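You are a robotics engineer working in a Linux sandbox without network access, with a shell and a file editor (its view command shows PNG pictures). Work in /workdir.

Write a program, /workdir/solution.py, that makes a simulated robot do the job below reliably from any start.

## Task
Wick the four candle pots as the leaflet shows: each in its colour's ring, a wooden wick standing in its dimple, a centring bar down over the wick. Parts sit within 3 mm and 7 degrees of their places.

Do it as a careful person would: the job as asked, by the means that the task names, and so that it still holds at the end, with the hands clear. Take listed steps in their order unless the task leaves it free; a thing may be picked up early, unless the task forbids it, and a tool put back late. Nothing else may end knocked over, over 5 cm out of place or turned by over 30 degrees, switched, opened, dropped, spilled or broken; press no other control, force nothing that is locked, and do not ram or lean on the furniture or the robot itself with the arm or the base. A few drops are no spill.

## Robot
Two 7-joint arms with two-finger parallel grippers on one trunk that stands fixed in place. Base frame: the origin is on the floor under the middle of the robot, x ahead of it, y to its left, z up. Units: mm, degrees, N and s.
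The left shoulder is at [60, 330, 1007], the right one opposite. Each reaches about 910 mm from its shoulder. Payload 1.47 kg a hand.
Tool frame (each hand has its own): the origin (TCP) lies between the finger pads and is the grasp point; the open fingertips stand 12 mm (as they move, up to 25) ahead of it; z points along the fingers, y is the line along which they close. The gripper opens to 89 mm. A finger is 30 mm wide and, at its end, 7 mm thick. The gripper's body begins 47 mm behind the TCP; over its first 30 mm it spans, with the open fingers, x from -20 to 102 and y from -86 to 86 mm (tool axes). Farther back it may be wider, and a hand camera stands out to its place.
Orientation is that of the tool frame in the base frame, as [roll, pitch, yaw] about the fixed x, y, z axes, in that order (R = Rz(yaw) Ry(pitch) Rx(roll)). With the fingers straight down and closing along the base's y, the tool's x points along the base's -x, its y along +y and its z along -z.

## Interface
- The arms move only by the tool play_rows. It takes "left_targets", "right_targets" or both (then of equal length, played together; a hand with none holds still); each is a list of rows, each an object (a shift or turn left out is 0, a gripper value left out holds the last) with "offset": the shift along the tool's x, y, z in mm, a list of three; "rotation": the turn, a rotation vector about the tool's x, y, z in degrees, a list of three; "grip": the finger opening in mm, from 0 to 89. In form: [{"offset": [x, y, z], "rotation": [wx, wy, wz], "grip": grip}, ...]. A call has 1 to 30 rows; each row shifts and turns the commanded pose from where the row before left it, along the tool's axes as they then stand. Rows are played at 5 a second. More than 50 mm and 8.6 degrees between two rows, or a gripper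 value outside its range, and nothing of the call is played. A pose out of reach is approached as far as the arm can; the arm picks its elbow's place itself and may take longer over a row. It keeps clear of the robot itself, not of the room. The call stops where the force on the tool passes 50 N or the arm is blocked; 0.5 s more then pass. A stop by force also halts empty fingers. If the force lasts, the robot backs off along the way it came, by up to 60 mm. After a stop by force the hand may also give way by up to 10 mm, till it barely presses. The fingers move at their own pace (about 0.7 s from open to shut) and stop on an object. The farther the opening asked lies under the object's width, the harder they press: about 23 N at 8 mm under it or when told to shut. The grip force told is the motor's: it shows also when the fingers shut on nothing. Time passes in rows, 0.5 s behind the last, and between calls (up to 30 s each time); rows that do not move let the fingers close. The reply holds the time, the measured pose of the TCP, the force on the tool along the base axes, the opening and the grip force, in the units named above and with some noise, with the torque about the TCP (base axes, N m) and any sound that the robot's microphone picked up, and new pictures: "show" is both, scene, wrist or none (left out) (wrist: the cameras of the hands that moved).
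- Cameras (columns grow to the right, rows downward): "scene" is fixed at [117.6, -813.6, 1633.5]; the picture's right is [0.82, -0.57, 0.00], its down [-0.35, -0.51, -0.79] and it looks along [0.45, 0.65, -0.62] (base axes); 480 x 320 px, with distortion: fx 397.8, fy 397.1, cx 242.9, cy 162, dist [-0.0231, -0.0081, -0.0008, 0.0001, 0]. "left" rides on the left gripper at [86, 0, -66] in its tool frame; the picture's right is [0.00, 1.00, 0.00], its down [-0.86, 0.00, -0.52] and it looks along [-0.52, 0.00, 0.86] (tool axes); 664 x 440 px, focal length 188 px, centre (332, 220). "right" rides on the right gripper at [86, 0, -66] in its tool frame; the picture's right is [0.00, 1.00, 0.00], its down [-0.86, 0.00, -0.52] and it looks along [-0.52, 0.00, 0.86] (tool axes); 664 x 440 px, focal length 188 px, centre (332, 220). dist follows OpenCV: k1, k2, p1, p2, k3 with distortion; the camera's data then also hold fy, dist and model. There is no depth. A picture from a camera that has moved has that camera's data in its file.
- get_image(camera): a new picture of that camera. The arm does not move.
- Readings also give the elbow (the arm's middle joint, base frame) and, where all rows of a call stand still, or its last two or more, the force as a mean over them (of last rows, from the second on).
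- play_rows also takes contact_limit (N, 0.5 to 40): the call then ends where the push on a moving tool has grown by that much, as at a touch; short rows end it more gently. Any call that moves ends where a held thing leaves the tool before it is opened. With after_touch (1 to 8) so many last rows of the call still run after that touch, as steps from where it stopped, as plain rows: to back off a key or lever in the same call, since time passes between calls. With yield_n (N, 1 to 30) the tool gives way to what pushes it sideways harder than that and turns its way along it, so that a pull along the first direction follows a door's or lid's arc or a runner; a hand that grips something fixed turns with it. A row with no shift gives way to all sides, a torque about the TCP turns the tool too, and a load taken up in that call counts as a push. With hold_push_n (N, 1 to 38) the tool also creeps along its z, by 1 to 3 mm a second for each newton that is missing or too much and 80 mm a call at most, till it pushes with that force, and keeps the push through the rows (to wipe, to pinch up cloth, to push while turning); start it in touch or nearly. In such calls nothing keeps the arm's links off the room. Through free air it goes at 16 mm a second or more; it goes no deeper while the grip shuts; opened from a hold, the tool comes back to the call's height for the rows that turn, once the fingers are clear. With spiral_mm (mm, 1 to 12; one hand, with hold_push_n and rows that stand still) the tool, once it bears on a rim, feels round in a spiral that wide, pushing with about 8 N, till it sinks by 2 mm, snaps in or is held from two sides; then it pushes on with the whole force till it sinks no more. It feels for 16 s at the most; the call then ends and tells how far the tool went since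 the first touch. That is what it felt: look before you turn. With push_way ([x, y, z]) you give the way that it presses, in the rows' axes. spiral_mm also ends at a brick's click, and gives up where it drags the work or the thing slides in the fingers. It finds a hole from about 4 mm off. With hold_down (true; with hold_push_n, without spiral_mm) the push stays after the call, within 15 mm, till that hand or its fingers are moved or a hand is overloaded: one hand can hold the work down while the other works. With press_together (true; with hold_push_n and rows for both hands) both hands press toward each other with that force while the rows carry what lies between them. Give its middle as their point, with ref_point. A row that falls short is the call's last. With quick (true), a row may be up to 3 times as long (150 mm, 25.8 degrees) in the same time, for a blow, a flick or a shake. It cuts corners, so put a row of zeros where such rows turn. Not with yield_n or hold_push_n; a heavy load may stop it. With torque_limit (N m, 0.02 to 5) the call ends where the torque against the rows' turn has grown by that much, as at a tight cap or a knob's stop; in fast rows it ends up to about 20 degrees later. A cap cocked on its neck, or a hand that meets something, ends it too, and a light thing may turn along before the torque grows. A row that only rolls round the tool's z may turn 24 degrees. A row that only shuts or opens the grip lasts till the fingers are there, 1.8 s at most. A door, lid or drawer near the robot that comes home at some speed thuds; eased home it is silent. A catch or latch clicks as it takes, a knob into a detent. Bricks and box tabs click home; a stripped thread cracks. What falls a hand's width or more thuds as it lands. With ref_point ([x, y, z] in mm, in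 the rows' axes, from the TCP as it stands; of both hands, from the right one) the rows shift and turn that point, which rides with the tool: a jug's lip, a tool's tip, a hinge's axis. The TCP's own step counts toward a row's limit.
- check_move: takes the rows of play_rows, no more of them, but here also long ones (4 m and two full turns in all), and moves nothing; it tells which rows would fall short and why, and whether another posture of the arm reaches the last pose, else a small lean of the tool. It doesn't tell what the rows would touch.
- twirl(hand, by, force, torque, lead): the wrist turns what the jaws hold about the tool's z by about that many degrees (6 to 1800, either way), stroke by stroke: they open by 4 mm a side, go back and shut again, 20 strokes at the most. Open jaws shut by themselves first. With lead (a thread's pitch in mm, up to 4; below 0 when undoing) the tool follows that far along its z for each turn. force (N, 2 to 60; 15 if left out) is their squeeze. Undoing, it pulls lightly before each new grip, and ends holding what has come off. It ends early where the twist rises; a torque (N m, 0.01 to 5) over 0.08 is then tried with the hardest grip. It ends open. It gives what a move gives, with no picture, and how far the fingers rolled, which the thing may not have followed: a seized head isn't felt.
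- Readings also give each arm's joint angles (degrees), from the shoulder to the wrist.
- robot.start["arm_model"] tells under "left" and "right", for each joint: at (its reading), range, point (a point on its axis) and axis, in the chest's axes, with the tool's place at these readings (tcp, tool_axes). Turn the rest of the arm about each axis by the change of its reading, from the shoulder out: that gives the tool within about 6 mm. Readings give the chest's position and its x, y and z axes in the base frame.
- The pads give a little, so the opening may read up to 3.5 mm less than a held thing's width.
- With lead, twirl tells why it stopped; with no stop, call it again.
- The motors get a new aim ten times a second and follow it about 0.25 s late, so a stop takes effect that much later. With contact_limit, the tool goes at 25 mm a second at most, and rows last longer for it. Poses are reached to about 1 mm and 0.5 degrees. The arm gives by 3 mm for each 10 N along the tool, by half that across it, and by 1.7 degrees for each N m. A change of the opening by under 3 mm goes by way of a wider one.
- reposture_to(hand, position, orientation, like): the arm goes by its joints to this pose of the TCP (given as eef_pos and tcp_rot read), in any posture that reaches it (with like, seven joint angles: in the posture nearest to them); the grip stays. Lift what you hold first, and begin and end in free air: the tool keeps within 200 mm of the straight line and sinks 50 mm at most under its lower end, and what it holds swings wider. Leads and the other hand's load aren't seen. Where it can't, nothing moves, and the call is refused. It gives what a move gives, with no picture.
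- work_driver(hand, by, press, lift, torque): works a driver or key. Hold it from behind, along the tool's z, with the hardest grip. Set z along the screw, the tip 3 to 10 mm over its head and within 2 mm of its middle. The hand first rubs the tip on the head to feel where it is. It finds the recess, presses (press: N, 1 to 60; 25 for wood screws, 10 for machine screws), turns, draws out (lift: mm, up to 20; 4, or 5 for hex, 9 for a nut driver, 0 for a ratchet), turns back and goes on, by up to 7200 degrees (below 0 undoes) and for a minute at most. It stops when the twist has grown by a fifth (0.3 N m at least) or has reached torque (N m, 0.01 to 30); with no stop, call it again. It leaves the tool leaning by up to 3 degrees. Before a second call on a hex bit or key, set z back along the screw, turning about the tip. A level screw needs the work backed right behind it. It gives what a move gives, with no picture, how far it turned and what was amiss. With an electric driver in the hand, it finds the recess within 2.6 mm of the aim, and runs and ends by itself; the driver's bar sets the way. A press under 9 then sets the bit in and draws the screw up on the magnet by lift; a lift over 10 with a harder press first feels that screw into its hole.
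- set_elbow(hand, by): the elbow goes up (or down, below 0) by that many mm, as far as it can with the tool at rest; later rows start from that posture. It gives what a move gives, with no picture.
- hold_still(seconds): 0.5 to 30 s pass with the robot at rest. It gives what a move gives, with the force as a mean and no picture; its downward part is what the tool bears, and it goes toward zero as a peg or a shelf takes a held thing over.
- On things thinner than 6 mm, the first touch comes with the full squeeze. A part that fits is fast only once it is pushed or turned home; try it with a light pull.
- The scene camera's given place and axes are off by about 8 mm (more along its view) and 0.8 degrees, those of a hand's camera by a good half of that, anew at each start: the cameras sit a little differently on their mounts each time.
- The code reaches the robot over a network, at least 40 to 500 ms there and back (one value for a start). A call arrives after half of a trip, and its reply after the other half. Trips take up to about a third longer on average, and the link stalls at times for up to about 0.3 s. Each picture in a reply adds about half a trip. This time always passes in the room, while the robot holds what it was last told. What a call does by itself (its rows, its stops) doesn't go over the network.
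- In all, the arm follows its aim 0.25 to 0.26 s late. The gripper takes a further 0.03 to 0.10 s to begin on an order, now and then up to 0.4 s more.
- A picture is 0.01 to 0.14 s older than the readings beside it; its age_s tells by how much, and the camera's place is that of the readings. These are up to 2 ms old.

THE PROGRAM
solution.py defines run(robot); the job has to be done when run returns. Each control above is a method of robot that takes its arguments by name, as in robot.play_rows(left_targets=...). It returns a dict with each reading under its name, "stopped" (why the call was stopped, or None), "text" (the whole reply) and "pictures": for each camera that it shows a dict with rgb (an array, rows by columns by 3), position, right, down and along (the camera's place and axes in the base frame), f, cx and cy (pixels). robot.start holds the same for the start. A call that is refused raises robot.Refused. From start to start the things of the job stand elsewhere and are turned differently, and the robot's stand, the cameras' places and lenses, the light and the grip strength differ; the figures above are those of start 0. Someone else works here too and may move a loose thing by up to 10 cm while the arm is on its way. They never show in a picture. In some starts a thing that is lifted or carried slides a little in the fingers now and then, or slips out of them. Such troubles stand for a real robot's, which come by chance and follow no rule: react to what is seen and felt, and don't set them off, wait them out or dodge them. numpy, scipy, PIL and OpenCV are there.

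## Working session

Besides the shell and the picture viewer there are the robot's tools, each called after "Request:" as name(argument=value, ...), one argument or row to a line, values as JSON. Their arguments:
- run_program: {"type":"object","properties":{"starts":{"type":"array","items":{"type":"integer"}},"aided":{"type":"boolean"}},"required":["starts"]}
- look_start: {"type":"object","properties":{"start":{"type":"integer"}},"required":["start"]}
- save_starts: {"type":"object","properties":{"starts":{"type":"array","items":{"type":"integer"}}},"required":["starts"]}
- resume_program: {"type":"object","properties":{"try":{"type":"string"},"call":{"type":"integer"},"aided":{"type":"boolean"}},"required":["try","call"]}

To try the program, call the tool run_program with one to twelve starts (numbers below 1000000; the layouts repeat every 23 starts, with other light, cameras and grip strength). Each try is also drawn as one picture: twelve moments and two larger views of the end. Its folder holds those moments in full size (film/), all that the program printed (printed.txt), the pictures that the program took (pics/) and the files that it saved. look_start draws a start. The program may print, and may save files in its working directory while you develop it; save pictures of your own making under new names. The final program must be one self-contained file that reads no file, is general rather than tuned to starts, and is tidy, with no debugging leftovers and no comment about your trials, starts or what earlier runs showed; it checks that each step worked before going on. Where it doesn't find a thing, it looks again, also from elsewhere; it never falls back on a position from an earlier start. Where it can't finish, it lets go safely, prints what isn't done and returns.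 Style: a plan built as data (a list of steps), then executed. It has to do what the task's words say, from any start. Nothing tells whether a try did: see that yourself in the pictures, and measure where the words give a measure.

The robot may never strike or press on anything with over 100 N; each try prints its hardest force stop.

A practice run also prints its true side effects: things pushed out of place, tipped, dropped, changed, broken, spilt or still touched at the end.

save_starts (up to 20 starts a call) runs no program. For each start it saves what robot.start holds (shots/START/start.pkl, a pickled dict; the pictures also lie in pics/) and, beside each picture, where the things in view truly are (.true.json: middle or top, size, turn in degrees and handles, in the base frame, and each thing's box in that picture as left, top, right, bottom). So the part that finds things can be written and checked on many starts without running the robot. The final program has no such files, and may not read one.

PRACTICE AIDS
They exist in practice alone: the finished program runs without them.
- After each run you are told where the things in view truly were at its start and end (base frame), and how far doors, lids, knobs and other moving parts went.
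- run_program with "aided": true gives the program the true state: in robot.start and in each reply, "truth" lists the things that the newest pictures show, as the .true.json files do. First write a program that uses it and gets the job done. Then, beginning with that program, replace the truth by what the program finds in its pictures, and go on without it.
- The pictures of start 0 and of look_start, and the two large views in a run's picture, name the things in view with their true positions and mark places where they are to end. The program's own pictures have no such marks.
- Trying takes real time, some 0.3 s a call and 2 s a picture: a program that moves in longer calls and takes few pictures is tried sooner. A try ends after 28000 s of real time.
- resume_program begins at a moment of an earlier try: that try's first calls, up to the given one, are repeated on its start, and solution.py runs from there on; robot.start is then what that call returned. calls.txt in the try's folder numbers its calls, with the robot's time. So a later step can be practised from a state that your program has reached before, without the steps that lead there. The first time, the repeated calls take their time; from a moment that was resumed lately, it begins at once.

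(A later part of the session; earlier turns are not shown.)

```bash
cd /workdir && cat mk.sh && ls dev && wc -l dev/core.py && sed -n 1,420p dev/core.py
```

```text
#!/bin/bash
cd /workdir; if [ "$1" = final ]; then cp dev/core.py solution.py; else cat dev/core.py dev/tail.py $2 > solution.py; fi; python -m py_compile solution.py
L.sh
a.txt
aided.py
b.txt
base.py
cal0.py
col.py
core.py
core_v1.py
core_v2.py
core_v3.py
core_v4.py
drop.py
drop2.py
geo0.py
geo1.py
h1.py
h12.py
h2.py
h3.py
h4.py
h5.py
h6.py
h7.py
h8.py
load.py
mc.py
mc2.py
measure.py
mont.py
mounts.pkl
mounts_free.pkl
p.py
p0.py
plan0.py
reach.py
rec.py
see.py
t.py
t1.py
t2.py
t3.py
t4.py
t5.py
t6.py
t7.py
t8.py
tail.py
v.py
wall.py
why.py
1257 dev/core.py
"""Wick four candle pots: each pot into its ring, a wick into its dimple, a centring bar over the wick.

The hand camera is calibrated on the grain of the counter, and the parts are found by fitting their
edges and colours to its pictures. Every step is measured before and after, and redone if need be.
Units are mm, degrees and N, in the robot's base frame.
"""
import itertools
from collections import namedtuple
from functools import lru_cache

import cv2
import numpy as np
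from scipy.optimize import least_squares
from scipy.spatial.transform import Rotation

X, Y, UP = np.eye(3)
COUNTER = 910.0                              # height of the work top
WORK_AREA = (450, -680), (880, 330)          # corners of the part of it that is searched
TRAVEL_HEIGHT = 1045.0                       # the empty fingers clear all parts with the TCP this high
REACH = 642.0                                # longest usable way from shoulder to wrist
COLOURS = ("pink", "yellow", "green", "blue")
HUES = COLOURS + ("wick", "bar")
RING_PITCH = 80.0
LET_GO = 8                                   # the fingers open by this much to let go
CLEARANCE = 22                               # a carried part passes this far over others, in case it slides
OVERHANG = 3                                 # a bar that is turned over is let go this high, as the fingers touch first
ASKEW = 0.04                                 # a part counts as leaning only if that matches so much better
ATTEMPTS = 16                                # searches and handlings allowed for one step
PATIENCE = 10                                # setbacks after which a part is given up
ROUNDS = 3                                   # passes through the plan; later ones do only what is left
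STACK = ("pot", "wick", "bar")

PLAN = [("survey",),
        *[("seat", kind, colour) for kind in STACK for colour in COLOURS],
        ("inspect",)]

# Hand poses are given as (x, y, z, heading, lean).
SURVEY = {"right": [(540, -470, 1100, 0, 30), (660, -420, 1080, -30, 35), (540, -200, 1090, 0, 30),
                    (600, -150, 1050, -55, 15), (640, -180, 1050, 10, 45), (600, -180, 1050, 70, 20),
                    (550, 30, 1080, 20, 30), (640, 60, 1060, 30, 40), (720, 90, 1050, 25, 42)],
          "left": [(580, 90, 1060, -70, 15), (600, 30, 1090, -35, 30), (650, 80, 1050, -10, 42),
                   (600, 110, 1060, 20, 20)]}
WAY_OUT = {"right": [(450, -380, 1150, 0, 20)],
           "left": [(500, 60, 1170, -90, 0), (420, 100, 1250, -180, 0), (520, 170, 1470, -180, -60)]}


class Setback(Exception):
    """Something is not as expected; looking and trying again may mend it."""


# ---------------------------------------------------------------------------------------- geometry

def rot(vector):
    return Rotation.from_rotvec(np.radians(vector)).as_matrix()


def rotvec(matrix):
    return np.degrees(Rotation.from_matrix(matrix).as_rotvec())


def unit(heading):
    return np.array([np.cos(np.radians(heading)), np.sin(np.radians(heading)), 0.0])


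def normed(vector):
    return vector / np.linalg.norm(vector)


def angle(a, b):
    return np.degrees(np.arccos(np.clip(a @ b, -1, 1)))


def level_distance(a, b):
    return np.linalg.norm((a - b)[..., :2], axis=-1)


def frame(z, y):
    """Axes with the given z, and y as near as can be to the given one."""
    y = normed(y - (y @ z) * z)
    return np.stack([np.cross(y, z), y, z], 1)


def ramp(x, low, high):
    return np.clip((x - low) / (high - low), 0, 1)


def grid(*axes):
    return np.stack(np.meshgrid(*axes, indexing="ij"), -1).reshape(-1, len(axes)).astype(float)


def box_points(box, pitch):
    return grid(*[np.linspace(a, b, int(np.ceil(abs(b - a) / pitch)) + 1) for a, b in box])


def ring_points(radius, z, count):
    return np.array([unit(360 * k / count) * radius + UP * z for k in range(count)])


def round_points(inner, outer, z0, z1):
    points = box_points([(-outer, outer), (-outer, outer), (z0, z1)], 1.4)
    radius = np.hypot(points[:, 0], points[:, 1])
    return points[(radius >= inner) & (radius <= outer + 0.3)]


class Pose:
    def __init__(self, place, turn=np.eye(3)):
        self.place, self.turn = np.array(place, float), turn

    def __matmul__(self, other):
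        if isinstance(other, Pose):
            return Pose(self @ other.place, self.turn @ other.turn)
        return self.place + other @ self.turn.T

    def inverse(self):
        return Pose(-self.place @ self.turn, self.turn.T)

    def shifted(self, shift):
        return Pose(self.place + shift, self.turn)

    def at_height(self, z):
        return self.shifted(UP * (z - self.place[2]))

    def turned(self, vector, about):
        return Pose(about + rot(vector) @ (self.place - about), rot(vector) @ self.turn)

    @property
    def tilt(self):
        return angle(self.turn[:, 2], UP)


def hand_pose(x, y, z, heading, lean):
    """Fingers down, then leaning towards the heading, with the camera on that side."""
    return Pose([x, y, z], frame(-UP, unit(heading - 90)) @ rot(Y * lean))


def fingertip(opening):
    return np.interp(opening, [0, 8, 20, 40, 60, 75, 89], [24.6, 25.1, 25.4, 24.2, 21.3, 17.3, 12.2])


def finger_boxes(opening):
    t, h = fingertip(opening), opening / 2
    links = [(15, h, h + 7, t - 42, t), (10, h + 7, h + 13, t - 42, t - 16), (16, h, h + 17, t - 56, t - 41),
             (14, h + 17, h + 31, t - 68, t - 56), (10, h + 31, h + 45, t - 80, t - 66)]
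    return [((-x, x), (side * y0, side * y1), (z0, z1)) for x, y0, y1, z0, z1 in links for side in (1, -1)]


@lru_cache
def hand_points(opening):
    palm, socket, camera = ((-20, 20), (-52, 52), (-54, -47)), ((-60, -35), (-20, 20), (-100, -93)), \
        ((70, 102), (-16, 16), (-72, -58))
    return np.vstack([box_points(box, 6) for box in finger_boxes(opening) + [palm, socket, camera]])


# ------------------------------------------------------------------------------------------ seeing

class View:
    """A hand camera's picture with its geometry, colour classes and edges."""

    def __init__(self, picture, hand, opening):
        self.rgb, self.f = picture["rgb"], picture["f"]
        self.centre = np.array([picture["cx"], picture["cy"]]) - 0.5
        self.told = Pose(picture["position"], np.stack([picture[k] for k in ("right", "down", "along")], 1))
        self.camera, self.hand, self.opening = self.told, hand, opening
        self.obstruct([])

    def mount(self, error):
        self.camera = self.told @ Pose(error[:3], rot(error[3:]))

    def project(self, points):
        d = (points - self.camera.place) @ self.camera.turn
        return d[..., :2] / np.maximum(d[..., 2:], 1) * self.f + self.centre

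    def pixels(self, points):
        u, v = np.moveaxis(self.project(points).round().astype(int), -1, 0)
        return v.clip(0, self.rgb.shape[0] - 1), u.clip(0, self.rgb.shape[1] - 1)

    def on_counter(self, pixels):
        rays = np.c_[(pixels - self.centre) / self.f, np.ones(len(pixels))] @ self.camera.turn.T
        return self.camera.place + rays * (COUNTER - self.camera.place[2]) / rays[:, 2:]

    def chroma(self):
        light = np.log(cv2.GaussianBlur(self.rgb.astype("f"), (0, 0), 0.7) + 8)
        return light[..., :2] - light[..., 1:]

    def usual_chroma(self):
        return np.median(self.chroma()[:240].reshape(-1, 2), 0)

    def unhidden(self):
        """Where the gripper does not cover the picture."""
        free = np.zeros(self.rgb.shape[:2], "u1")
        free[3:345, 3:-3] = 1
        for box in finger_boxes(self.opening):
            outline = self.project(self.hand @ grid(*box))
            cv2.fillConvexPoly(free, cv2.convexHull(outline.round().astype("i")), 0)
        return cv2.erode(free, np.ones((5, 5))).astype("f")

    def analyse(self, wood):
        """Class the colours against the counter's wood, and map edges as doubled-angle vectors."""
        red, yellow = np.moveaxis(self.chroma() - wood, -1, 0)
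        around = cv2.medianBlur((ramp(yellow, -0.03, 0.055) * 255).astype("u1"), 81) / 3000 - 0.03
        self.free = self.unhidden()
        self.hues = self.free * np.stack([
            ramp(red, 0.06, 0.16) * ramp(-yellow, 0, 0.06),
            ramp(yellow, 0.2, 0.34) * ramp(0.4 * yellow - red, -0.03, 0.03) * ramp(red, -0.16, -0.08),
            ramp(-red, 0.08, 0.16) * ramp(yellow, 0, 0.1),
            ramp(-yellow, 0.2, 0.3) * ramp(-red, 0.08, 0.14),
            ramp(red, 0.07, 0.16) * ramp(yellow, 0.02, 0.1) * ramp(red - 0.4 * yellow, 0, 0.06),
            ramp(yellow - around, 0.02, 0.07) * ramp(yellow, 0.3, 0.22) * ramp(abs(red - yellow / 4), 0.08, 0.04),
        ]).astype("f")
        self.bare = cv2.blur(self.free * (abs(red - yellow / 4) < 0.05) * (abs(yellow - 0.06) < 0.09), (5, 5)) > 0.8
        image = cv2.GaussianBlur(self.rgb.astype("f"), (0, 0), 0.8)
        level = cv2.GaussianBlur(image.mean(-1), (0, 0), 4) + 25
        channels = image @ np.array([[0.33, 1.5, 0], [0.33, -1.5, 2], [0.33, 0, -2]], "f")
        gx, gy = (cv2.Scharr(channels, -1, *d, scale=1 / 32) / level[..., None] for d in ((1, 0), (0, 1)))
        doubled = np.stack([(gx * gx - gy * gy).sum(-1), 2 * (gx * gy).sum(-1)], -1)
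        strength = np.sqrt(np.linalg.norm(doubled, axis=-1)) + 1e-6
        ridge = (strength / cv2.dilate(strength, np.ones((3, 3)))) ** 2 * strength / (strength + 0.03)
        self.edges = np.dstack([doubled * (ridge * self.free / strength ** 2)[..., None], self.free]).astype("f")
        self.soft_edges = cv2.GaussianBlur(self.edges, (0, 0), 1.5)

    def obstruct(self, bodies):
        """Note how deep each pixel sees past these known things."""
        depth = np.full(self.rgb.shape[:2], 1e4, "f")
        for points in bodies:
            np.minimum.at(depth, self.pixels(points), (points - self.camera.place) @ self.camera.turn[:, 2] + 4)
        self.depth = cv2.erode(depth, np.ones((3, 3)))


def mount_error(views):
    """How the camera truly sits on the hand: the shift and turn that make the views agree on the wood grain."""
    sift, features, pairs = cv2.SIFT_create(3000, contrastThreshold=0.004), [], []
    for view in views:
        xs, ys = np.arange(500, 860, 0.7), np.arange(-300, 300, 0.7) + view.camera.place[1]
        counter = grid(xs, ys, [COUNTER]).reshape(len(xs), len(ys), 3)
        pixels = view.project(counter).astype("f")
        flat = cv2.remap(cv2.cvtColor(view.rgb, cv2.COLOR_RGB2GRAY), pixels, None, cv2.INTER_CUBIC)
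        wood = view.unhidden() * (np.linalg.norm(view.chroma() - view.usual_chroma(), axis=-1) < 0.07)
        usable = cv2.erode((cv2.remap(wood, pixels, None, cv2.INTER_LINEAR) > 0.5).astype("u1"), np.ones((15, 15)))
        keys, looks = sift.detectAndCompute(cv2.GaussianBlur(flat, (0, 0), 1.3), usable)
        if len(keys) > 1:
            features.append((view, counter[0, 0] + 0.7 * np.array([[k.pt[1], k.pt[0], 0] for k in keys]), looks))
    for (a, at_a, looks_a), (b, at_b, looks_b) in itertools.combinations(features, 2):
        found = [(m.queryIdx, m.trainIdx) for m, second in cv2.BFMatcher().knnMatch(looks_a, looks_b, k=2)
                 if m.distance < 0.75 * second.distance and level_distance(at_a[m.queryIdx], at_b[m.trainIdx]) < 30]
        if found:
            i, j = np.transpose(found)
            pairs.append((a, a.project(at_a[i]), b, b.project(at_b[j])))
    if len(pairs) < 3:
        raise Setback("the views share too little to calibrate the camera")

    def mismatch(error):
        for view in views:
            view.mount(error)
        return np.concatenate([(a.on_counter(pa) - b.on_counter(pb))[:, :2].ravel() for a, pa, b, pb in pairs])

    error = np.zeros(6)
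    for scale in (3, 1, 0.4):
        error = least_squares(mismatch, error, loss="cauchy", f_scale=scale).x
    if np.count_nonzero(abs(mismatch(error)) < 1) < 120:
        raise Setback("the camera's calibration does not settle")
    return error


def circle_edges(radius, z, face, wall, weight=1.0, at=0.0):
    """Edge samples, each a row of: point, weighted tangent, the two faces' normals, and whether it is a crease."""
    count = int(np.clip(1.5 * radius, 12, 36))
    return [[*(out * radius + UP * z + at), *np.cross(UP, out) * weight * 2 * np.pi * radius / count,
             *UP * face, *(out if wall else UP * face), 1] for out in ring_points(1, 0, count)]


def line_edges(start, end, face, other, crease, weight, pitch):
    count = int(np.ceil(np.linalg.norm(end - start) / pitch))
    return [[*(start + (end - start) * (k + 0.5) / count), *(end - start) * weight / count, *face, *other, crease]
            for k in range(count)]


def tube_edges(radius, z0, z1, weight, facets):
    half = 180 / facets
    return [row for a in np.arange(facets) * 2 * half
            for row in line_edges(unit(a) * radius + UP * z0, unit(a) * radius + UP * z1,
                                  unit(a - half), unit(a + half), 0, weight, 9)]


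def box_edges(middle, half, weight, pitch):
    rows = []
    for (along, p, q), (i, j) in itertools.product(((X, Y, UP), (Y, X, UP), (UP, X, Y)), grid([-1, 1], [-1, 1])):
        corner = middle + (i * p + j * q) * half
        faint = 0.4 if j * q[2] < 0 else 1
        rows += line_edges(corner - along * half, corner + along * half, i * p, j * q, 1, weight * faint, pitch)
    return rows


class Fit(namedtuple("Fit", "pose edge colour")):
    @property
    def score(self):
        return self.edge + 0.25 * self.colour


class Shape:
    """A thing's edges, coloured points and solid points in its own frame, to be matched with views."""

    def __init__(self, edges, paint, body, pitch=4):
        self.point, self.tangent, self.face, self.other, crease = np.split(np.array(edges, "f"), [3, 6, 9, 12], 1)
        self.crease = crease[:, 0] > 0
        self.skin = np.vstack(list(paint.values()))
        self.hue = [HUES.index(hue) for hue, points in paint.items() for _ in points]
        self.body, self.middle, self.pitch = np.vstack(body), self.skin.mean(0), pitch

    def colour_score(self, places, turns, views):
        points = places[:, None] + self.skin @ turns.transpose(0, 2, 1)
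        seen, total = 0, 0
        for view in views:
            row, column = view.pixels(points)
            shown = (points - view.camera.place) @ view.camera.turn[:, 2] < view.depth[row, column]
            total = total + (shown * view.hues[self.hue, row, column]).sum(1)
            seen = seen + (shown * view.free[row, column]).sum(1)
        return total / np.maximum(seen, 0.5 * len(self.hue))

    def edge_score(self, places, turns, views, soft=False):
        seen, total = 0, 0
        for view in views:
            turn = (view.camera.turn.T @ turns).astype("f")
            shift = ((places - view.camera.place) @ view.camera.turn).astype("f")
            eye = -np.einsum("ni,nij->nj", shift, turn)
            front, back = (eye @ n.T > (n * self.point).sum(1) for n in (self.face, self.other))
            shown = np.where(self.crease, front | back, front ^ back)
            use = shown.any(0)
            x, y, z = np.moveaxis(turn @ self.point[use].T + shift[..., None], 1, 0)
            tx, ty, tz = np.moveaxis(turn @ self.tangent[use].T, 1, 0)
            z = np.maximum(z, 1)
            x, y = x / z, y / z
            dx, dy = tx - x * tz, ty - y * tz
            length = np.hypot(dx, dy) + 1e-6
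            u, v = (x * view.f + view.centre[0]).astype("f"), (y * view.f + view.centre[1]).astype("f")
            found = cv2.remap(view.soft_edges if soft else view.edges, u, v, cv2.INTER_LINEAR)
            weight = (shown[:, use] & (z < cv2.remap(view.depth, u, v, cv2.INTER_NEAREST))) * view.f / z
            aligned = found[..., 0] * (dy * dy - dx * dx) - 2 * found[..., 1] * dx * dy
            total = total + (weight * aligned / length).sum(1)
            seen = seen + (weight * length * found[..., 2]).sum(1)
        return total / (seen + 15)

    def fit(self, pose, views, shift, spin=(0, 0, 0), axes=np.eye(3), pivot=None, stiffness=0.0):
        """The best match within +-shift and +-spin (about the pivot) of a pose, along the given axes.

        Each mm or degree away from that pose costs the match so much stiffness.
        """
        span, random = np.r_[shift, spin].astype(float), np.random.default_rng(0)
        pivot = self.middle if pivot is None else pivot

        def poses(steps):
            turns = rot(steps[:, 3:] @ axes.T) @ pose.turn
            return pose @ pivot + steps[:, :3] @ axes.T - turns @ pivot, turns

        count = int(np.clip(6 * np.prod(np.maximum(span / [1.5, 1.5, 1.5, 4, 4, 4], 1)), 200, 4000))
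        steps = np.vstack([np.zeros(6), random.uniform(-1, 1, (count, 6)) * span])
        scatter = np.minimum(span, [2.5, 2.5, 2.5, 5, 5, 5]) * 0.6
        for stage in range(11):
            places, turns = poses(steps)
            value = (self.edge_score(places, turns, views, stage < 2) + 0.25 * self.colour_score(places, turns, views)
                     - (abs(steps) * stiffness).sum(1))
            best = steps[np.argsort(-value)[:12 if stage < 4 else 6]]
            noise = random.normal(size=(25 * (1 + np.count_nonzero(span) // 2), len(best), 6))
            steps = np.vstack([best, (best + noise * scatter * 0.72 ** stage).reshape(-1, 6).clip(-span, span)])
        places, turns = poses(best[:1])
        return Fit(Pose(places[0], turns[0]), self.edge_score(places, turns, views)[0],
                   self.colour_score(places, turns, views)[0])

    def resting(self, turn, x, y, z=COUNTER):
        """The pose with this turn whose middle is over (x, y) and whose lowest point is at z."""
        return Pose([x, y, z - (self.body @ turn[2]).min()] - turn @ self.middle * [1, 1, 0], turn)

    def search(self, views, area, turn, yaws, z=COUNTER, count=4):
        """Fits at the places in an area where the thing, resting with this turn, best matches the colours."""
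        (x0, y0), (x1, y1) = area
        spots = grid(np.arange(x0, x1, self.pitch), np.arange(y0, y1, self.pitch), [0])
        spots = spots[sum(view.free[view.pixels(spots + UP * (z + 20))] for view in views) >= 2]
        starts = [self.resting(rot(UP * yaw) @ turn, 0, 0, z) for yaw in yaws]
        values = np.array([self.colour_score(spots + s.place, s.turn[None], views) for s in starts])
        fits = []
        while len(fits) < count and values.max(initial=0) > 0.3:
            k, i = np.unravel_index(values.argmax(), values.shape)
            values[:, level_distance(spots, spots[i]) < 22] = 0
            nearest = sorted(views, key=lambda view: level_distance(view.camera.place, spots[i]))[:4]
            fits.append(self.fit(starts[k].shifted(spots[i]), nearest, (12, 12, 0), (0, 0, 25 * (len(yaws) > 1))))
            if fits[-1].edge > 0.38:
                values[:, level_distance(spots[:, None], fits[-1].pose @ self.skin).min(1) < 14] = 0
        return fits


# ------------------------------------------------------------------------------------------- parts

def rim_edges(at=0.0):
    return circle_edges(27.8, 49.7, 1, True, 1, at) + circle_edges(24.5, 49.7, 1, False, 1, at)


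def pot_shape(colour, from_above=False):
    floor = circle_edges(24.5, 10, 1, False) + circle_edges(12.3, 7.5, 1, False, 2)
    wall = circle_edges(27.3, 1, -1, True, 0.3) + tube_edges(27.9, 10, 49, 0.5, 24)
    edges = rim_edges() + (floor if from_above else wall)
    skin = np.vstack([ring_points(25, 48, 12), ring_points(22, 14, 12)])
    return Shape(edges, {colour: skin}, [round_points(24.5, 27.8, 0, 50), round_points(0, 27.8, 0, 5)])


def wick_shape():
    edges = (circle_edges(12, 1, 1, True) + circle_edges(4.2, 71, 1, True, 2) + circle_edges(2.5, 72, 1, False, 2)
             + tube_edges(4.25, 10, 70, 1, 12))
    return Shape(edges, {"wick": grid([0], [0], range(14, 66, 5))},
                 [round_points(0, 12, 0, 2), round_points(0, 4.2, 0, 72)])


def bar_shape():
    edges = box_edges(UP * 9.5, np.array([37, 10, 4.5]), 1, 6) + circle_edges(5.2, 14, 1, False, 2)
    edges += circle_edges(5.2, 9, -1, False) + circle_edges(9, 5, -1, False, 0.5)
    boxes = [((-37, 37), (-10, 10), (5, 14)), ((-24, -11), (-10, 10), (0, 5)), ((11, 24), (-10, 10), (0, 5))]
    return Shape(edges, {"bar": grid([-33, -25, -17, -10, 10, 17, 25, 33], [-6, 6], [11])},
                 [box_points(box, 1.4) for box in boxes])


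def ring_place(colour):
    return X * RING_PITCH * (COLOURS.index(colour) - 1.5)
```

```bash
cd /workdir && sed -n 420,830p dev/core.py
```

```text
    return X * RING_PITCH * (COLOURS.index(colour) - 1.5)


def rack_shape(filled=()):
    """The rack, with pots in the rings of some colours."""
    edges, body = box_edges(np.array([0, -5, 6]), np.array([165, 47, 6]), 0.3, 16), []
    for colour in COLOURS:
        at = ring_place(colour)
        if colour in filled:
            edges += circle_edges(34.3, 21, 0, True, 1, at) + rim_edges(at + UP * 12)
        else:
            edges += circle_edges(34.3, 21, 1, True, 1, at) + circle_edges(29, 18, 1, False, 0.5, at)
        body.append(round_points(29.5, 34.3, 20, 21) + at)
    body += [box_points(((-165, 165), (-52, 42), (z, z)), 1.4) for z in (0, 12)]
    return Shape(edges, {colour: ring_points(32, 20, 12) + ring_place(colour) for colour in COLOURS}, body, 8)


# height: of the part; seat: of its base over the counter when seated; hover: lift that clears its seat;
# slack: how high over its seat it may be let go; lean: the hand's preferred lean; edge: least edge score that
# counts as seen; rests: the turns in which it lies still, each with the yaws that look different.
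Kind = namedtuple("Kind", "name height seat hover slack lean edge rests")
UPRIGHT, ON_SIDE, UPSIDE_DOWN = np.eye(3), rot(-Y * 90) @ rot(UP * 90), rot(X * 180)
HALF_TURN = np.arange(0, 180, 15)
KINDS = {
    "rack": Kind("rack", 21, 0, 0, 0, 0, 0.27, [(UPRIGHT, range(0, 360, 10))]),
    "pot": Kind("pot", 50, 12, 17, 7.5, 25, 0.36,
                [(UPRIGHT, [0]), (ON_SIDE, HALF_TURN[:6]), (ON_SIDE, HALF_TURN[6:]), (UPSIDE_DOWN, [0])]),
    "wick": Kind("wick", 72, 17, 54, 9, 15, 0.24,
                 [(UPRIGHT, [0]), (rot(-Y * 96.3), HALF_TURN), (rot(-Y * 96.3), HALF_TURN + 180)]),
    "bar": Kind("bar", 14, 57, 37, 7.5, 25, 0.33,
                [(UPRIGHT, HALF_TURN), (ON_SIDE, HALF_TURN), (ON_SIDE, HALF_TURN + 180), (UPSIDE_DOWN, HALF_TURN)]),
}

# How far round its seat a part is looked for (shift, spin), and how far its top may be off (sideways, upward).
SEAT_CHECKS = {"pot": ((6, 6, 8), (12, 12, 0), 2.7, 4.5), "wick": ((3, 3, 3), (14, 14, 0), 4, 3),
               "bar": ((6, 6, 8), (12, 12, 14), 2.7, 2.7)}


class Part:
    def __init__(self, kind, shape, colour=None):
        self.kind, self.shape, self.colour = KINDS[kind], shape, colour
        self.shape_from_above = pot_shape(colour, from_above=True) if kind == "pot" else shape
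        self.name = f"{colour} {kind}" if colour else kind
        self.pose = None                     # where it was last seen
        self.doubted = True                  # it has to be looked for before it is handled
        self.setbacks = 0

    @property
    def top(self):
        return self.pose @ (UP * self.kind.height)

    @property
    def middle(self):
        return self.pose @ self.shape.middle

    @property
    def stance(self):
        """How many quarter turns it is from upright."""
        return round(self.pose.tilt / 90)

    @property
    def fallen(self):
        return self.stance > 0

    def turns(self, stance):
        """The turns in which it may be set down so many quarter turns from upright."""
        lying = [rot(UP * yaw) @ self.kind.rests[1][0] for yaw in (0, 90, -90)]
        return ([UPRIGHT], lying, [UPSIDE_DOWN])[stance]

    def suits(self, kind, colour):
        return self.kind.name == kind and self.colour in (None, colour)

    def shows_in(self, fit, spare=0.0):
        """Whether a fit is good enough to be this part; a bar that is not upright has fewer clear edges."""
        return fit.edge > self.kind.edge + spare - 0.08 * (self.kind.name == "bar" and fit.pose.tilt > 45)

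    def distance(self, pose):
        """How far its points lie, at the most, from where they would lie in another pose."""
        return np.linalg.norm(self.pose @ self.shape.skin - pose @ self.shape.skin, axis=1).max()

    def pinches(self):
        """Where to pinch the part as it lies: (closing line, width, point, whether it can be seated so)."""
        pose, axis = self.pose, self.pose.turn[:, 2]
        if self.kind.name == "bar":
            holds = [(0, 74, UP * 9.5, False)]
            for along in (0, -16, 16, -28, 28):
                holds += [(1, 20, X * along + UP * 9.5, along == 0), (2, 14, X * along + UP * 7, False)]
            return [(side * pose.turn[:, i], width, pose @ point, final)
                    for i, width, point, final in holds for side in (1, -1) if abs(pose.turn[2, i]) < 0.5]
        width, height = (56, 25 + 11 * axis[2]) if self.kind.name == "pot" else (8, 40 + 20 * ramp(axis[2], 0, 0.6))
        holds = [(height + more, 0, True) for more in ((0, 7) if 15 < pose.tilt < 60 else (0,))]
        if self.kind.name == "wick" and self.fallen:
            holds += [(height, roll, False) for height in (19, 28, 40, 52, 62) for roll in (0, -15, 15, -30, 30)]
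        return [(rot(axis * roll) @ frame(axis, way)[:, 1], width, pose @ (UP * height), final)
                for height, roll, final in holds for way in ring_points(1, 0, 36) if abs(way @ axis) < 0.13]

    def grips(self):
        """Ways to take the part as it lies: (hand pose, width between the fingers, whether it can be seated so)."""
        pad, body = {"pot": (0, 12), "wick": (4, 5), "bar": (0, 0)}[self.kind.name], self.pose @ self.shape.body
        floor = body[:, 2].min() + 2.6
        for (closing, width, pinch, final), lean in itertools.product(self.pinches(), range(-40, 56, 5)):
            turn = frame(normed(closing * closing[2] - UP), closing) @ rot(Y * lean)
            tip, corners = fingertip(width), grid([-15, 15], [0], [fingertip(width)]) @ turn[2]
            tcp = pinch - turn @ [pad[0], 0, tip - pad[1]]
            if width == 74 and self.fallen:
                # The fingertips reach barely past the face on which the bar is to lie next.
                ahead = normed(np.cross(UP, closing)) * np.copysign(1, lean)
                tcp = tcp + ahead * (((body - pinch) @ ahead).max() + OVERHANG - 15 * np.cos(np.radians(lean)))
                tcp[2] = floor - 0.5 - corners.min()
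            elif self.kind.name == "bar" or tcp[2] + corners.min() < floor:
                tcp = pinch - turn @ [-15 * np.clip(lean / 35, -1, 1), 0, tip]
                tcp[2] = max(floor, pinch[2] - 7) - corners.min()
            yield Pose(tcp, turn), width, final

    def held_by(self, hand):
        """Its pose in a hand whose closing fingers have centred and squared it."""
        held = hand.inverse() @ self.pose
        if self.kind.name == "bar":
            axis = held.turn[:, abs(held.turn[1]).argmax()]
            square = Y * np.sign(axis[1])
        else:
            axis = held.turn[:, 2]
            square = normed(axis * [1, 0, 1])
        held = held.turned(np.degrees(np.cross(axis, square)), held @ self.shape.middle)
        return held.shifted(-Y * (held @ (UP * self.kind.height / 2))[1])


# ---------------------------------------------------------------------------------------- planning

class Relief:
    """Height map of the things on the counter, widened by several margins."""
    MARGINS, CELL, CORNER, SIZE = (1.5, 3, 4.5, 7.5, 15), 1.5, np.array([350, -800]), (440, 860)

    def __init__(self, bodies):
        heights = np.full(self.SIZE, COUNTER, "f")
        for points in bodies:
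            np.maximum.at(heights, self.cells(points), points[:, 2])
        self.maps = [cv2.dilate(heights, cv2.getStructuringElement(cv2.MORPH_ELLIPSE, (round(2 * m / self.CELL) + 1,) * 2))
                     for m in self.MARGINS]

    def cells(self, points):
        return tuple(((points[:, :2] - self.CORNER) / self.CELL).round().astype(int).clip(0, np.array(self.SIZE) - 1).T)

    def margin(self, points):
        """Sideways room round these points and all the way up from them."""
        cells = self.cells(points)
        return max([m for m, heights in zip(self.MARGINS, self.maps) if (points[:, 2] > heights[cells] + 1).all()] + [0])

    def lift(self, points):
        """How far these points must rise to pass over everything with the widest margin."""
        return (self.maps[-1][self.cells(points)] - points[:, 2]).max()


# A place to set a part down: where its base goes, the way its axis points, the ways the fingers may close,
# the tilts that it tolerates (about axes across and along that closing), and the ring's colour if it is a seat.
Site = namedtuple("Site", "place axis closings tilts seat")
# The hand hovers at entry, comes straight down and ends at pose.
Release = namedtuple("Release", "merit site closing entry pose")
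Grip = namedtuple("Grip", "merit arm pose width final")
Move = namedtuple("Move", "merit grip end")


def open_for(width):
    return width + (12 if width > 10 else 18)


def merit(arm, hand, opening, relief, headroom):
    """How well a hand pose suits, or -inf where it is out of reach or cramped."""
    stretch, heading = arm.stretch(hand.shifted(UP * headroom)), arm.heading(hand.turn) * arm.sign
    if stretch > REACH or not -135 < heading < 150 or hand.turn[2, 2] > -0.5:
        return -np.inf
    margin = relief.margin(hand @ hand_points(opening))
    return min(margin, 7.5) - 0.1 * max(stretch - 625, 0) - 0.015 * abs(heading - 10) if margin else -np.inf


def best_release(arm, part, held, width, sites, relief):
    """The best way to set down at one of some sites a part that lies so in the hand, or None."""
    across = Y if abs(held.turn[1, 2]) < 0.7 else held.turn[:, 0]
    options, in_hand, pivot = [], frame(held.turn[:, 2], across).T, part.kind.height / 2
    for site in sites:
        hover, threaded = part.kind.hover if site.seat else 15, bool(site.seat) and part.kind.name == "bar"
        cost = 0 if site.seat else 0.006 * level_distance(site.place, part.pose.place)
        for closing, tilt in itertools.product(site.closings, site.tilts):
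            square = frame(site.axis, closing)
            pose, level = (Pose(site.place + site.axis * pivot - turn @ (held @ (UP * pivot)), turn)
                           for turn in (square @ rot(tilt) @ in_hand, square @ in_hand))
            value = merit(arm, pose, width + LET_GO, relief, 8 if threaded else hover) - 0.5 * np.linalg.norm(tilt)
            if value == -np.inf or part.kind.name == "bar" and abs((pose @ held).turn[2, 0]) > 0.5:
                continue
            # A bar that is far out goes onto its wick with the hand turned to the front, and is then swung in line.
            for twist in range(0, 91 if threaded else 1, 5):
                entry = level.turned(-UP * twist * np.sign(arm.heading(pose.turn)), site.place) if threaded else pose
                if arm.stretch(entry.shifted(UP * hover)) <= REACH - 4 * threaded:
                    options.append(Release(value - cost - 0.02 * twist, site, closing, entry.shifted(UP * hover), pose))
                    break
    return max(options, key=lambda option: option.merit, default=None)


# ------------------------------------------------------------------------------------------ moving

class Arm:
    def __init__(self, robot, side):
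        self.robot, self.side, self.sign = robot, side, 1 if side == "right" else -1
        self.shoulder = np.add(robot.start["chest position"], robot.start["arm_model"][side]["point"][0])
        self.clear = hand_pose(480, -260 * self.sign, 1220, 0, 10)
        self.mount = self.wood = None        # the camera's calibration
        self.part = None                     # what it holds
        self.taken = self.held = None        # how that lay in the hand when it was taken, and how it lies now
        self.width = 0
        self.read(robot.start)

    def read(self, reply):
        turn = Rotation.from_euler("xyz", reply[f"{self.side}_tcp_rot"], degrees=True).as_matrix()
        self.pose, self.opening = Pose(reply[f"{self.side}_eef_pos"], turn), reply[f"{self.side}_gripper_width"]
        self.force = np.array(reply.get(f"{self.side}_mean force", reply[f"{self.side}_wrist_force"]))
        self.reply = reply

    def heading(self, turn):
        """The hand's heading, unwound the way this wrist can turn."""
        return ((np.degrees(np.arctan2(turn[0, 1], -turn[1, 1])) * self.sign + 165) % 360 - 165) * self.sign

    def stretch(self, hand):
        """How far the arm must extend for a hand pose."""
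        z = hand.turn[:, 2]
        wrist = hand.place - 247 * z - self.shoulder
        return np.hypot(wrist @ z, np.linalg.norm(wrist - (wrist @ z) * z) - 76)

    def within_reach(self, hand):
        back = normed((self.shoulder - hand.place) * [1, 1, 0])
        for _ in range(100):
            if self.stretch(hand) > REACH:
                hand = hand.shifted(4 * back)
        return hand

    def path(self, start, end, pace=36):
        """Poses along a straight way for the hand, or for what it holds, drawn in where it would be out of reach."""
        pivot = self.held @ self.part.shape.middle if self.part else np.zeros(3)
        h0, h1 = self.heading(start.turn), self.heading(end.turn)
        first = rot(-UP * h0) @ start.turn
        tilt, way = rotvec(rot(-UP * h1) @ end.turn @ first.T), end @ pivot - start @ pivot
        count = int(np.ceil(max(np.linalg.norm(way) / pace, np.linalg.norm(abs(tilt) + UP * abs(h1 - h0)) / 8, 1)))
        turns = [(t, rot(UP * (h0 + (h1 - h0) * t)) @ rot(tilt * t) @ first) for t in np.arange(1, count) / count]
        poses = [start, *(self.within_reach(Pose(start @ pivot + way * t - turn @ pivot, turn)) for t, turn in turns), end]
        too_long = any(np.linalg.norm(a.place - b.place) > 48 for a, b in zip(poses, poses[1:]))
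        return self.path(start, end, pace / 2) if too_long and pace > 4 else poses

    def play(self, rows, **options):
        self.read(self.robot.play_rows(**{f"{self.side}_targets": rows}, **options))
        if self.part and self.opening < self.width - 4.5:
            raise Setback(f"the {self.part_with().name} slipped out of the fingers")

    def part_with(self):
        """Note that the held part stays behind here."""
        part, self.part = self.part, None
        part.pose = self.pose @ self.held
        return part

    def near(self, hand, distance=6):
        off = self.pose.inverse() @ hand
        return np.linalg.norm(off.place) < distance and np.linalg.norm(rotvec(off.turn)) < 4

    def move(self, hand, grip=None, guard=None, pace=36, again=True):
        """Go to a pose. With a guard (N), go gently and tell whether a touch ended the move."""
        poses = self.path(self.pose, hand, 4 if guard else pace)
        steps = [a.inverse() @ b for a, b in zip(poses, poses[1:])]
        rows = [{"offset": step.place.tolist(), "rotation": rotvec(step.turn).tolist()} for step in steps]
        if grip is not None:
            rows[0]["grip"] = float(grip)
        for k in range(0, len(rows), 30):
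            self.play(rows[k:k + 30], **({"contact_limit": guard} if guard else {}))
            if self.reply["stopped"]:
                break
        stopped = self.reply["stopped"]
        if self.near(hand) or guard and stopped:
            return bool(stopped)
        if stopped or not again:
            raise Setback(f"the {self.side} arm fell short: {stopped or 'out of reach'}")
        return self.move(hand, grip, guard, pace, again=False)

    def aim(self, hand):
        """Correct the small error that a move leaves."""
        for _ in range(3):
            if level_distance(self.pose.place, hand.place) > 0.5 or abs(self.pose.place[2] - hand.place[2]) > 1.5:
                self.move(hand)

    def set_fingers(self, opening):
        self.play([{"grip": float(opening)}, {"offset": [0, 0, 0]}])

    def look(self):
        self.play([{"offset": [0, 0, 0]}] * 2, show="wrist")
        view = View(self.reply["pictures"][self.side], self.pose, self.opening)
        if self.mount is not None:
            view.mount(self.mount)
            view.analyse(self.wood)
        return view

    def travel(self, hand, height=TRAVEL_HEIGHT, grip=None):
        """Up to a height, across, and down to a pose."""
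        if self.pose.place[2] < height - 3:
            self.move(self.within_reach(self.pose.at_height(height)))
        if hand.place[2] < height - 3:
            self.move(self.within_reach(hand.at_height(height)), grip)
        self.move(hand, grip)

    def rise(self):
        self.move(self.within_reach(self.pose.at_height(max(self.pose.place[2], TRAVEL_HEIGHT))))

    def straighten(self):
        """Go by the joints into a plain posture, high over the counter's edge."""
        orientation = Rotation.from_matrix(self.clear.turn).as_euler("xyz", degrees=True)
        self.read(self.robot.reposture_to(hand=self.side, position=self.clear.place.tolist(),
                                          orientation=orientation.tolist(), like=[10, 0, 0, 90, 0, 80, 10]))

    def unwind(self):
        """Straighten the arm if one of its rolling joints has wound towards its end."""
        rolls = np.abs(self.reply[f"{self.side}_joint angles"][::2])
        if rolls.max() > 168:
            self.straighten()
        elif rolls[0] > 100:
            self.travel(self.clear, 1130)
            self.straighten()


# ----------------------------------------------------------------------------------------- the job

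class Job:
    def __init__(self, robot):
        self.robot = robot
        self.arms = self.right, self.left = Arm(robot, "right"), Arm(robot, "left")
        self.arm = self.right                # the arm that is over the counter
        self.rack = Part("rack", rack_shape())
        wick, bar = wick_shape(), bar_shape()
        self.parts = [part for colour in COLOURS
                      for part in (Part("pot", pot_shape(colour), colour), Part("wick", wick), Part("bar", bar))]
        self.clutter = np.zeros((0, 3))      # points on top of the things that are no part of the job
        self.seated = {}                     # (kind, colour) -> part
        self.blocked = []                    # hand poses of the grips that failed

    def relief(self, *without):
        things = [part for part in [self.rack] + self.parts if part.pose and part not in without]
        return Relief([part.pose @ part.shape.body for part in things] + [self.clutter])

    def relief_at(self, part, seat):
        """What the hand must keep off as it sets a part down; with a bar, the fingertips dip into the seat's pot."""
        return self.relief(part, part.kind.name == "bar" and self.seated.get(("pot", seat)))

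    def withdraw(self):
        for pose in WAY_OUT[self.arm.side]:
            self.arm.travel(hand_pose(*pose))

    def use(self, arm):
        if arm is not self.arm:
            self.withdraw()
            self.arm = arm
            for pose in WAY_OUT[arm.side][-2::-1]:
                arm.move(hand_pose(*pose))
        if arm.mount is None:
            self.overview()

    # Finding things.

    def obstruct(self, views, part, shun_its_like=False):
        """Tell the views which known things may hide this part, and which must not be mistaken for it."""
        arm, known = self.arm, [other for other in self.parts if other is not part and not other.doubted]
        for view in views:
            bodies, eye = [view.hand @ arm.held @ arm.part.shape.body] if arm.part not in (None, part) else [], view.camera.place
            for other in known:
                nearness = 0.1 if shun_its_like and other.shape is part.shape else 1
                bodies.append(eye + (other.pose @ other.shape.body - eye) * nearness)
            view.obstruct(bodies)

    def views_from(self, poses):
        arm, views = self.arm, []
        height = TRAVEL_HEIGHT + (arm.part.kind.height if arm.part else 0)
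        for pose in poses:
            arm.travel(arm.within_reach(pose.at_height(max(height, pose.place[2]))), height, None if arm.part else 89)
            views.append(arm.look())
        return views

    def overview(self, shift=0):
        """Views of the whole work area; the first ones of a camera also calibrate it."""
        arm = self.arm
        views = self.views_from([hand_pose(*pose).shifted(shift) for pose in SURVEY[arm.side]])
        if arm.mount is None:
            arm.mount, arm.wood = mount_error(views), np.median([view.usual_chroma() for view in views], 0)
            for view in views:
                view.analyse(arm.wood)
        return views

    def views_round(self, place, offsets=((-70, -55), (-30, 0), (-70, 55))):
        x, y = np.clip(place[:2], (520, -600), (780, 220))
        heading = 15 * self.arm.sign
        return self.views_from([hand_pose(x, y, 0, heading, 30).shifted(rot(UP * heading) @ [a, b, 0]) for a, b in offsets])

    def identify(self, part, views, area, rests=1, heights=(0,), count=12):
        """Give the part, and its like that are not yet found, the best matches that no known part explains."""
        shape, like = part.shape, [other for other in self.parts if other is not part and other.shape is part.shape]
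        if part is not self.rack:
            self.obstruct(views, part, shun_its_like=True)
        fits = [fit for (turn, yaws), z in itertools.product(part.kind.rests[:rests], heights)
                for fit in shape.search(views, area, turn, yaws, COUNTER + z, count)]

        def unexplained():
            known = [other.middle for other in like + [part] if not other.doubted]
            return sorted((fit for fit in fits if all(np.linalg.norm(fit.pose @ shape.middle - k) > 14 for k in known)),
                          key=lambda fit: -fit.score)

        if rests > 1:
            askew = [shape.fit(fit.pose, views, (10, 10, 10), (40, 40, 20)) for fit in unexplained()[:6]]
            askew = [shape.fit(fit.pose, views, (4, 4, 4), (12, 12, 12)) for fit in askew]
            fits += [fit._replace(edge=fit.edge - ASKEW) for fit in askew]
```

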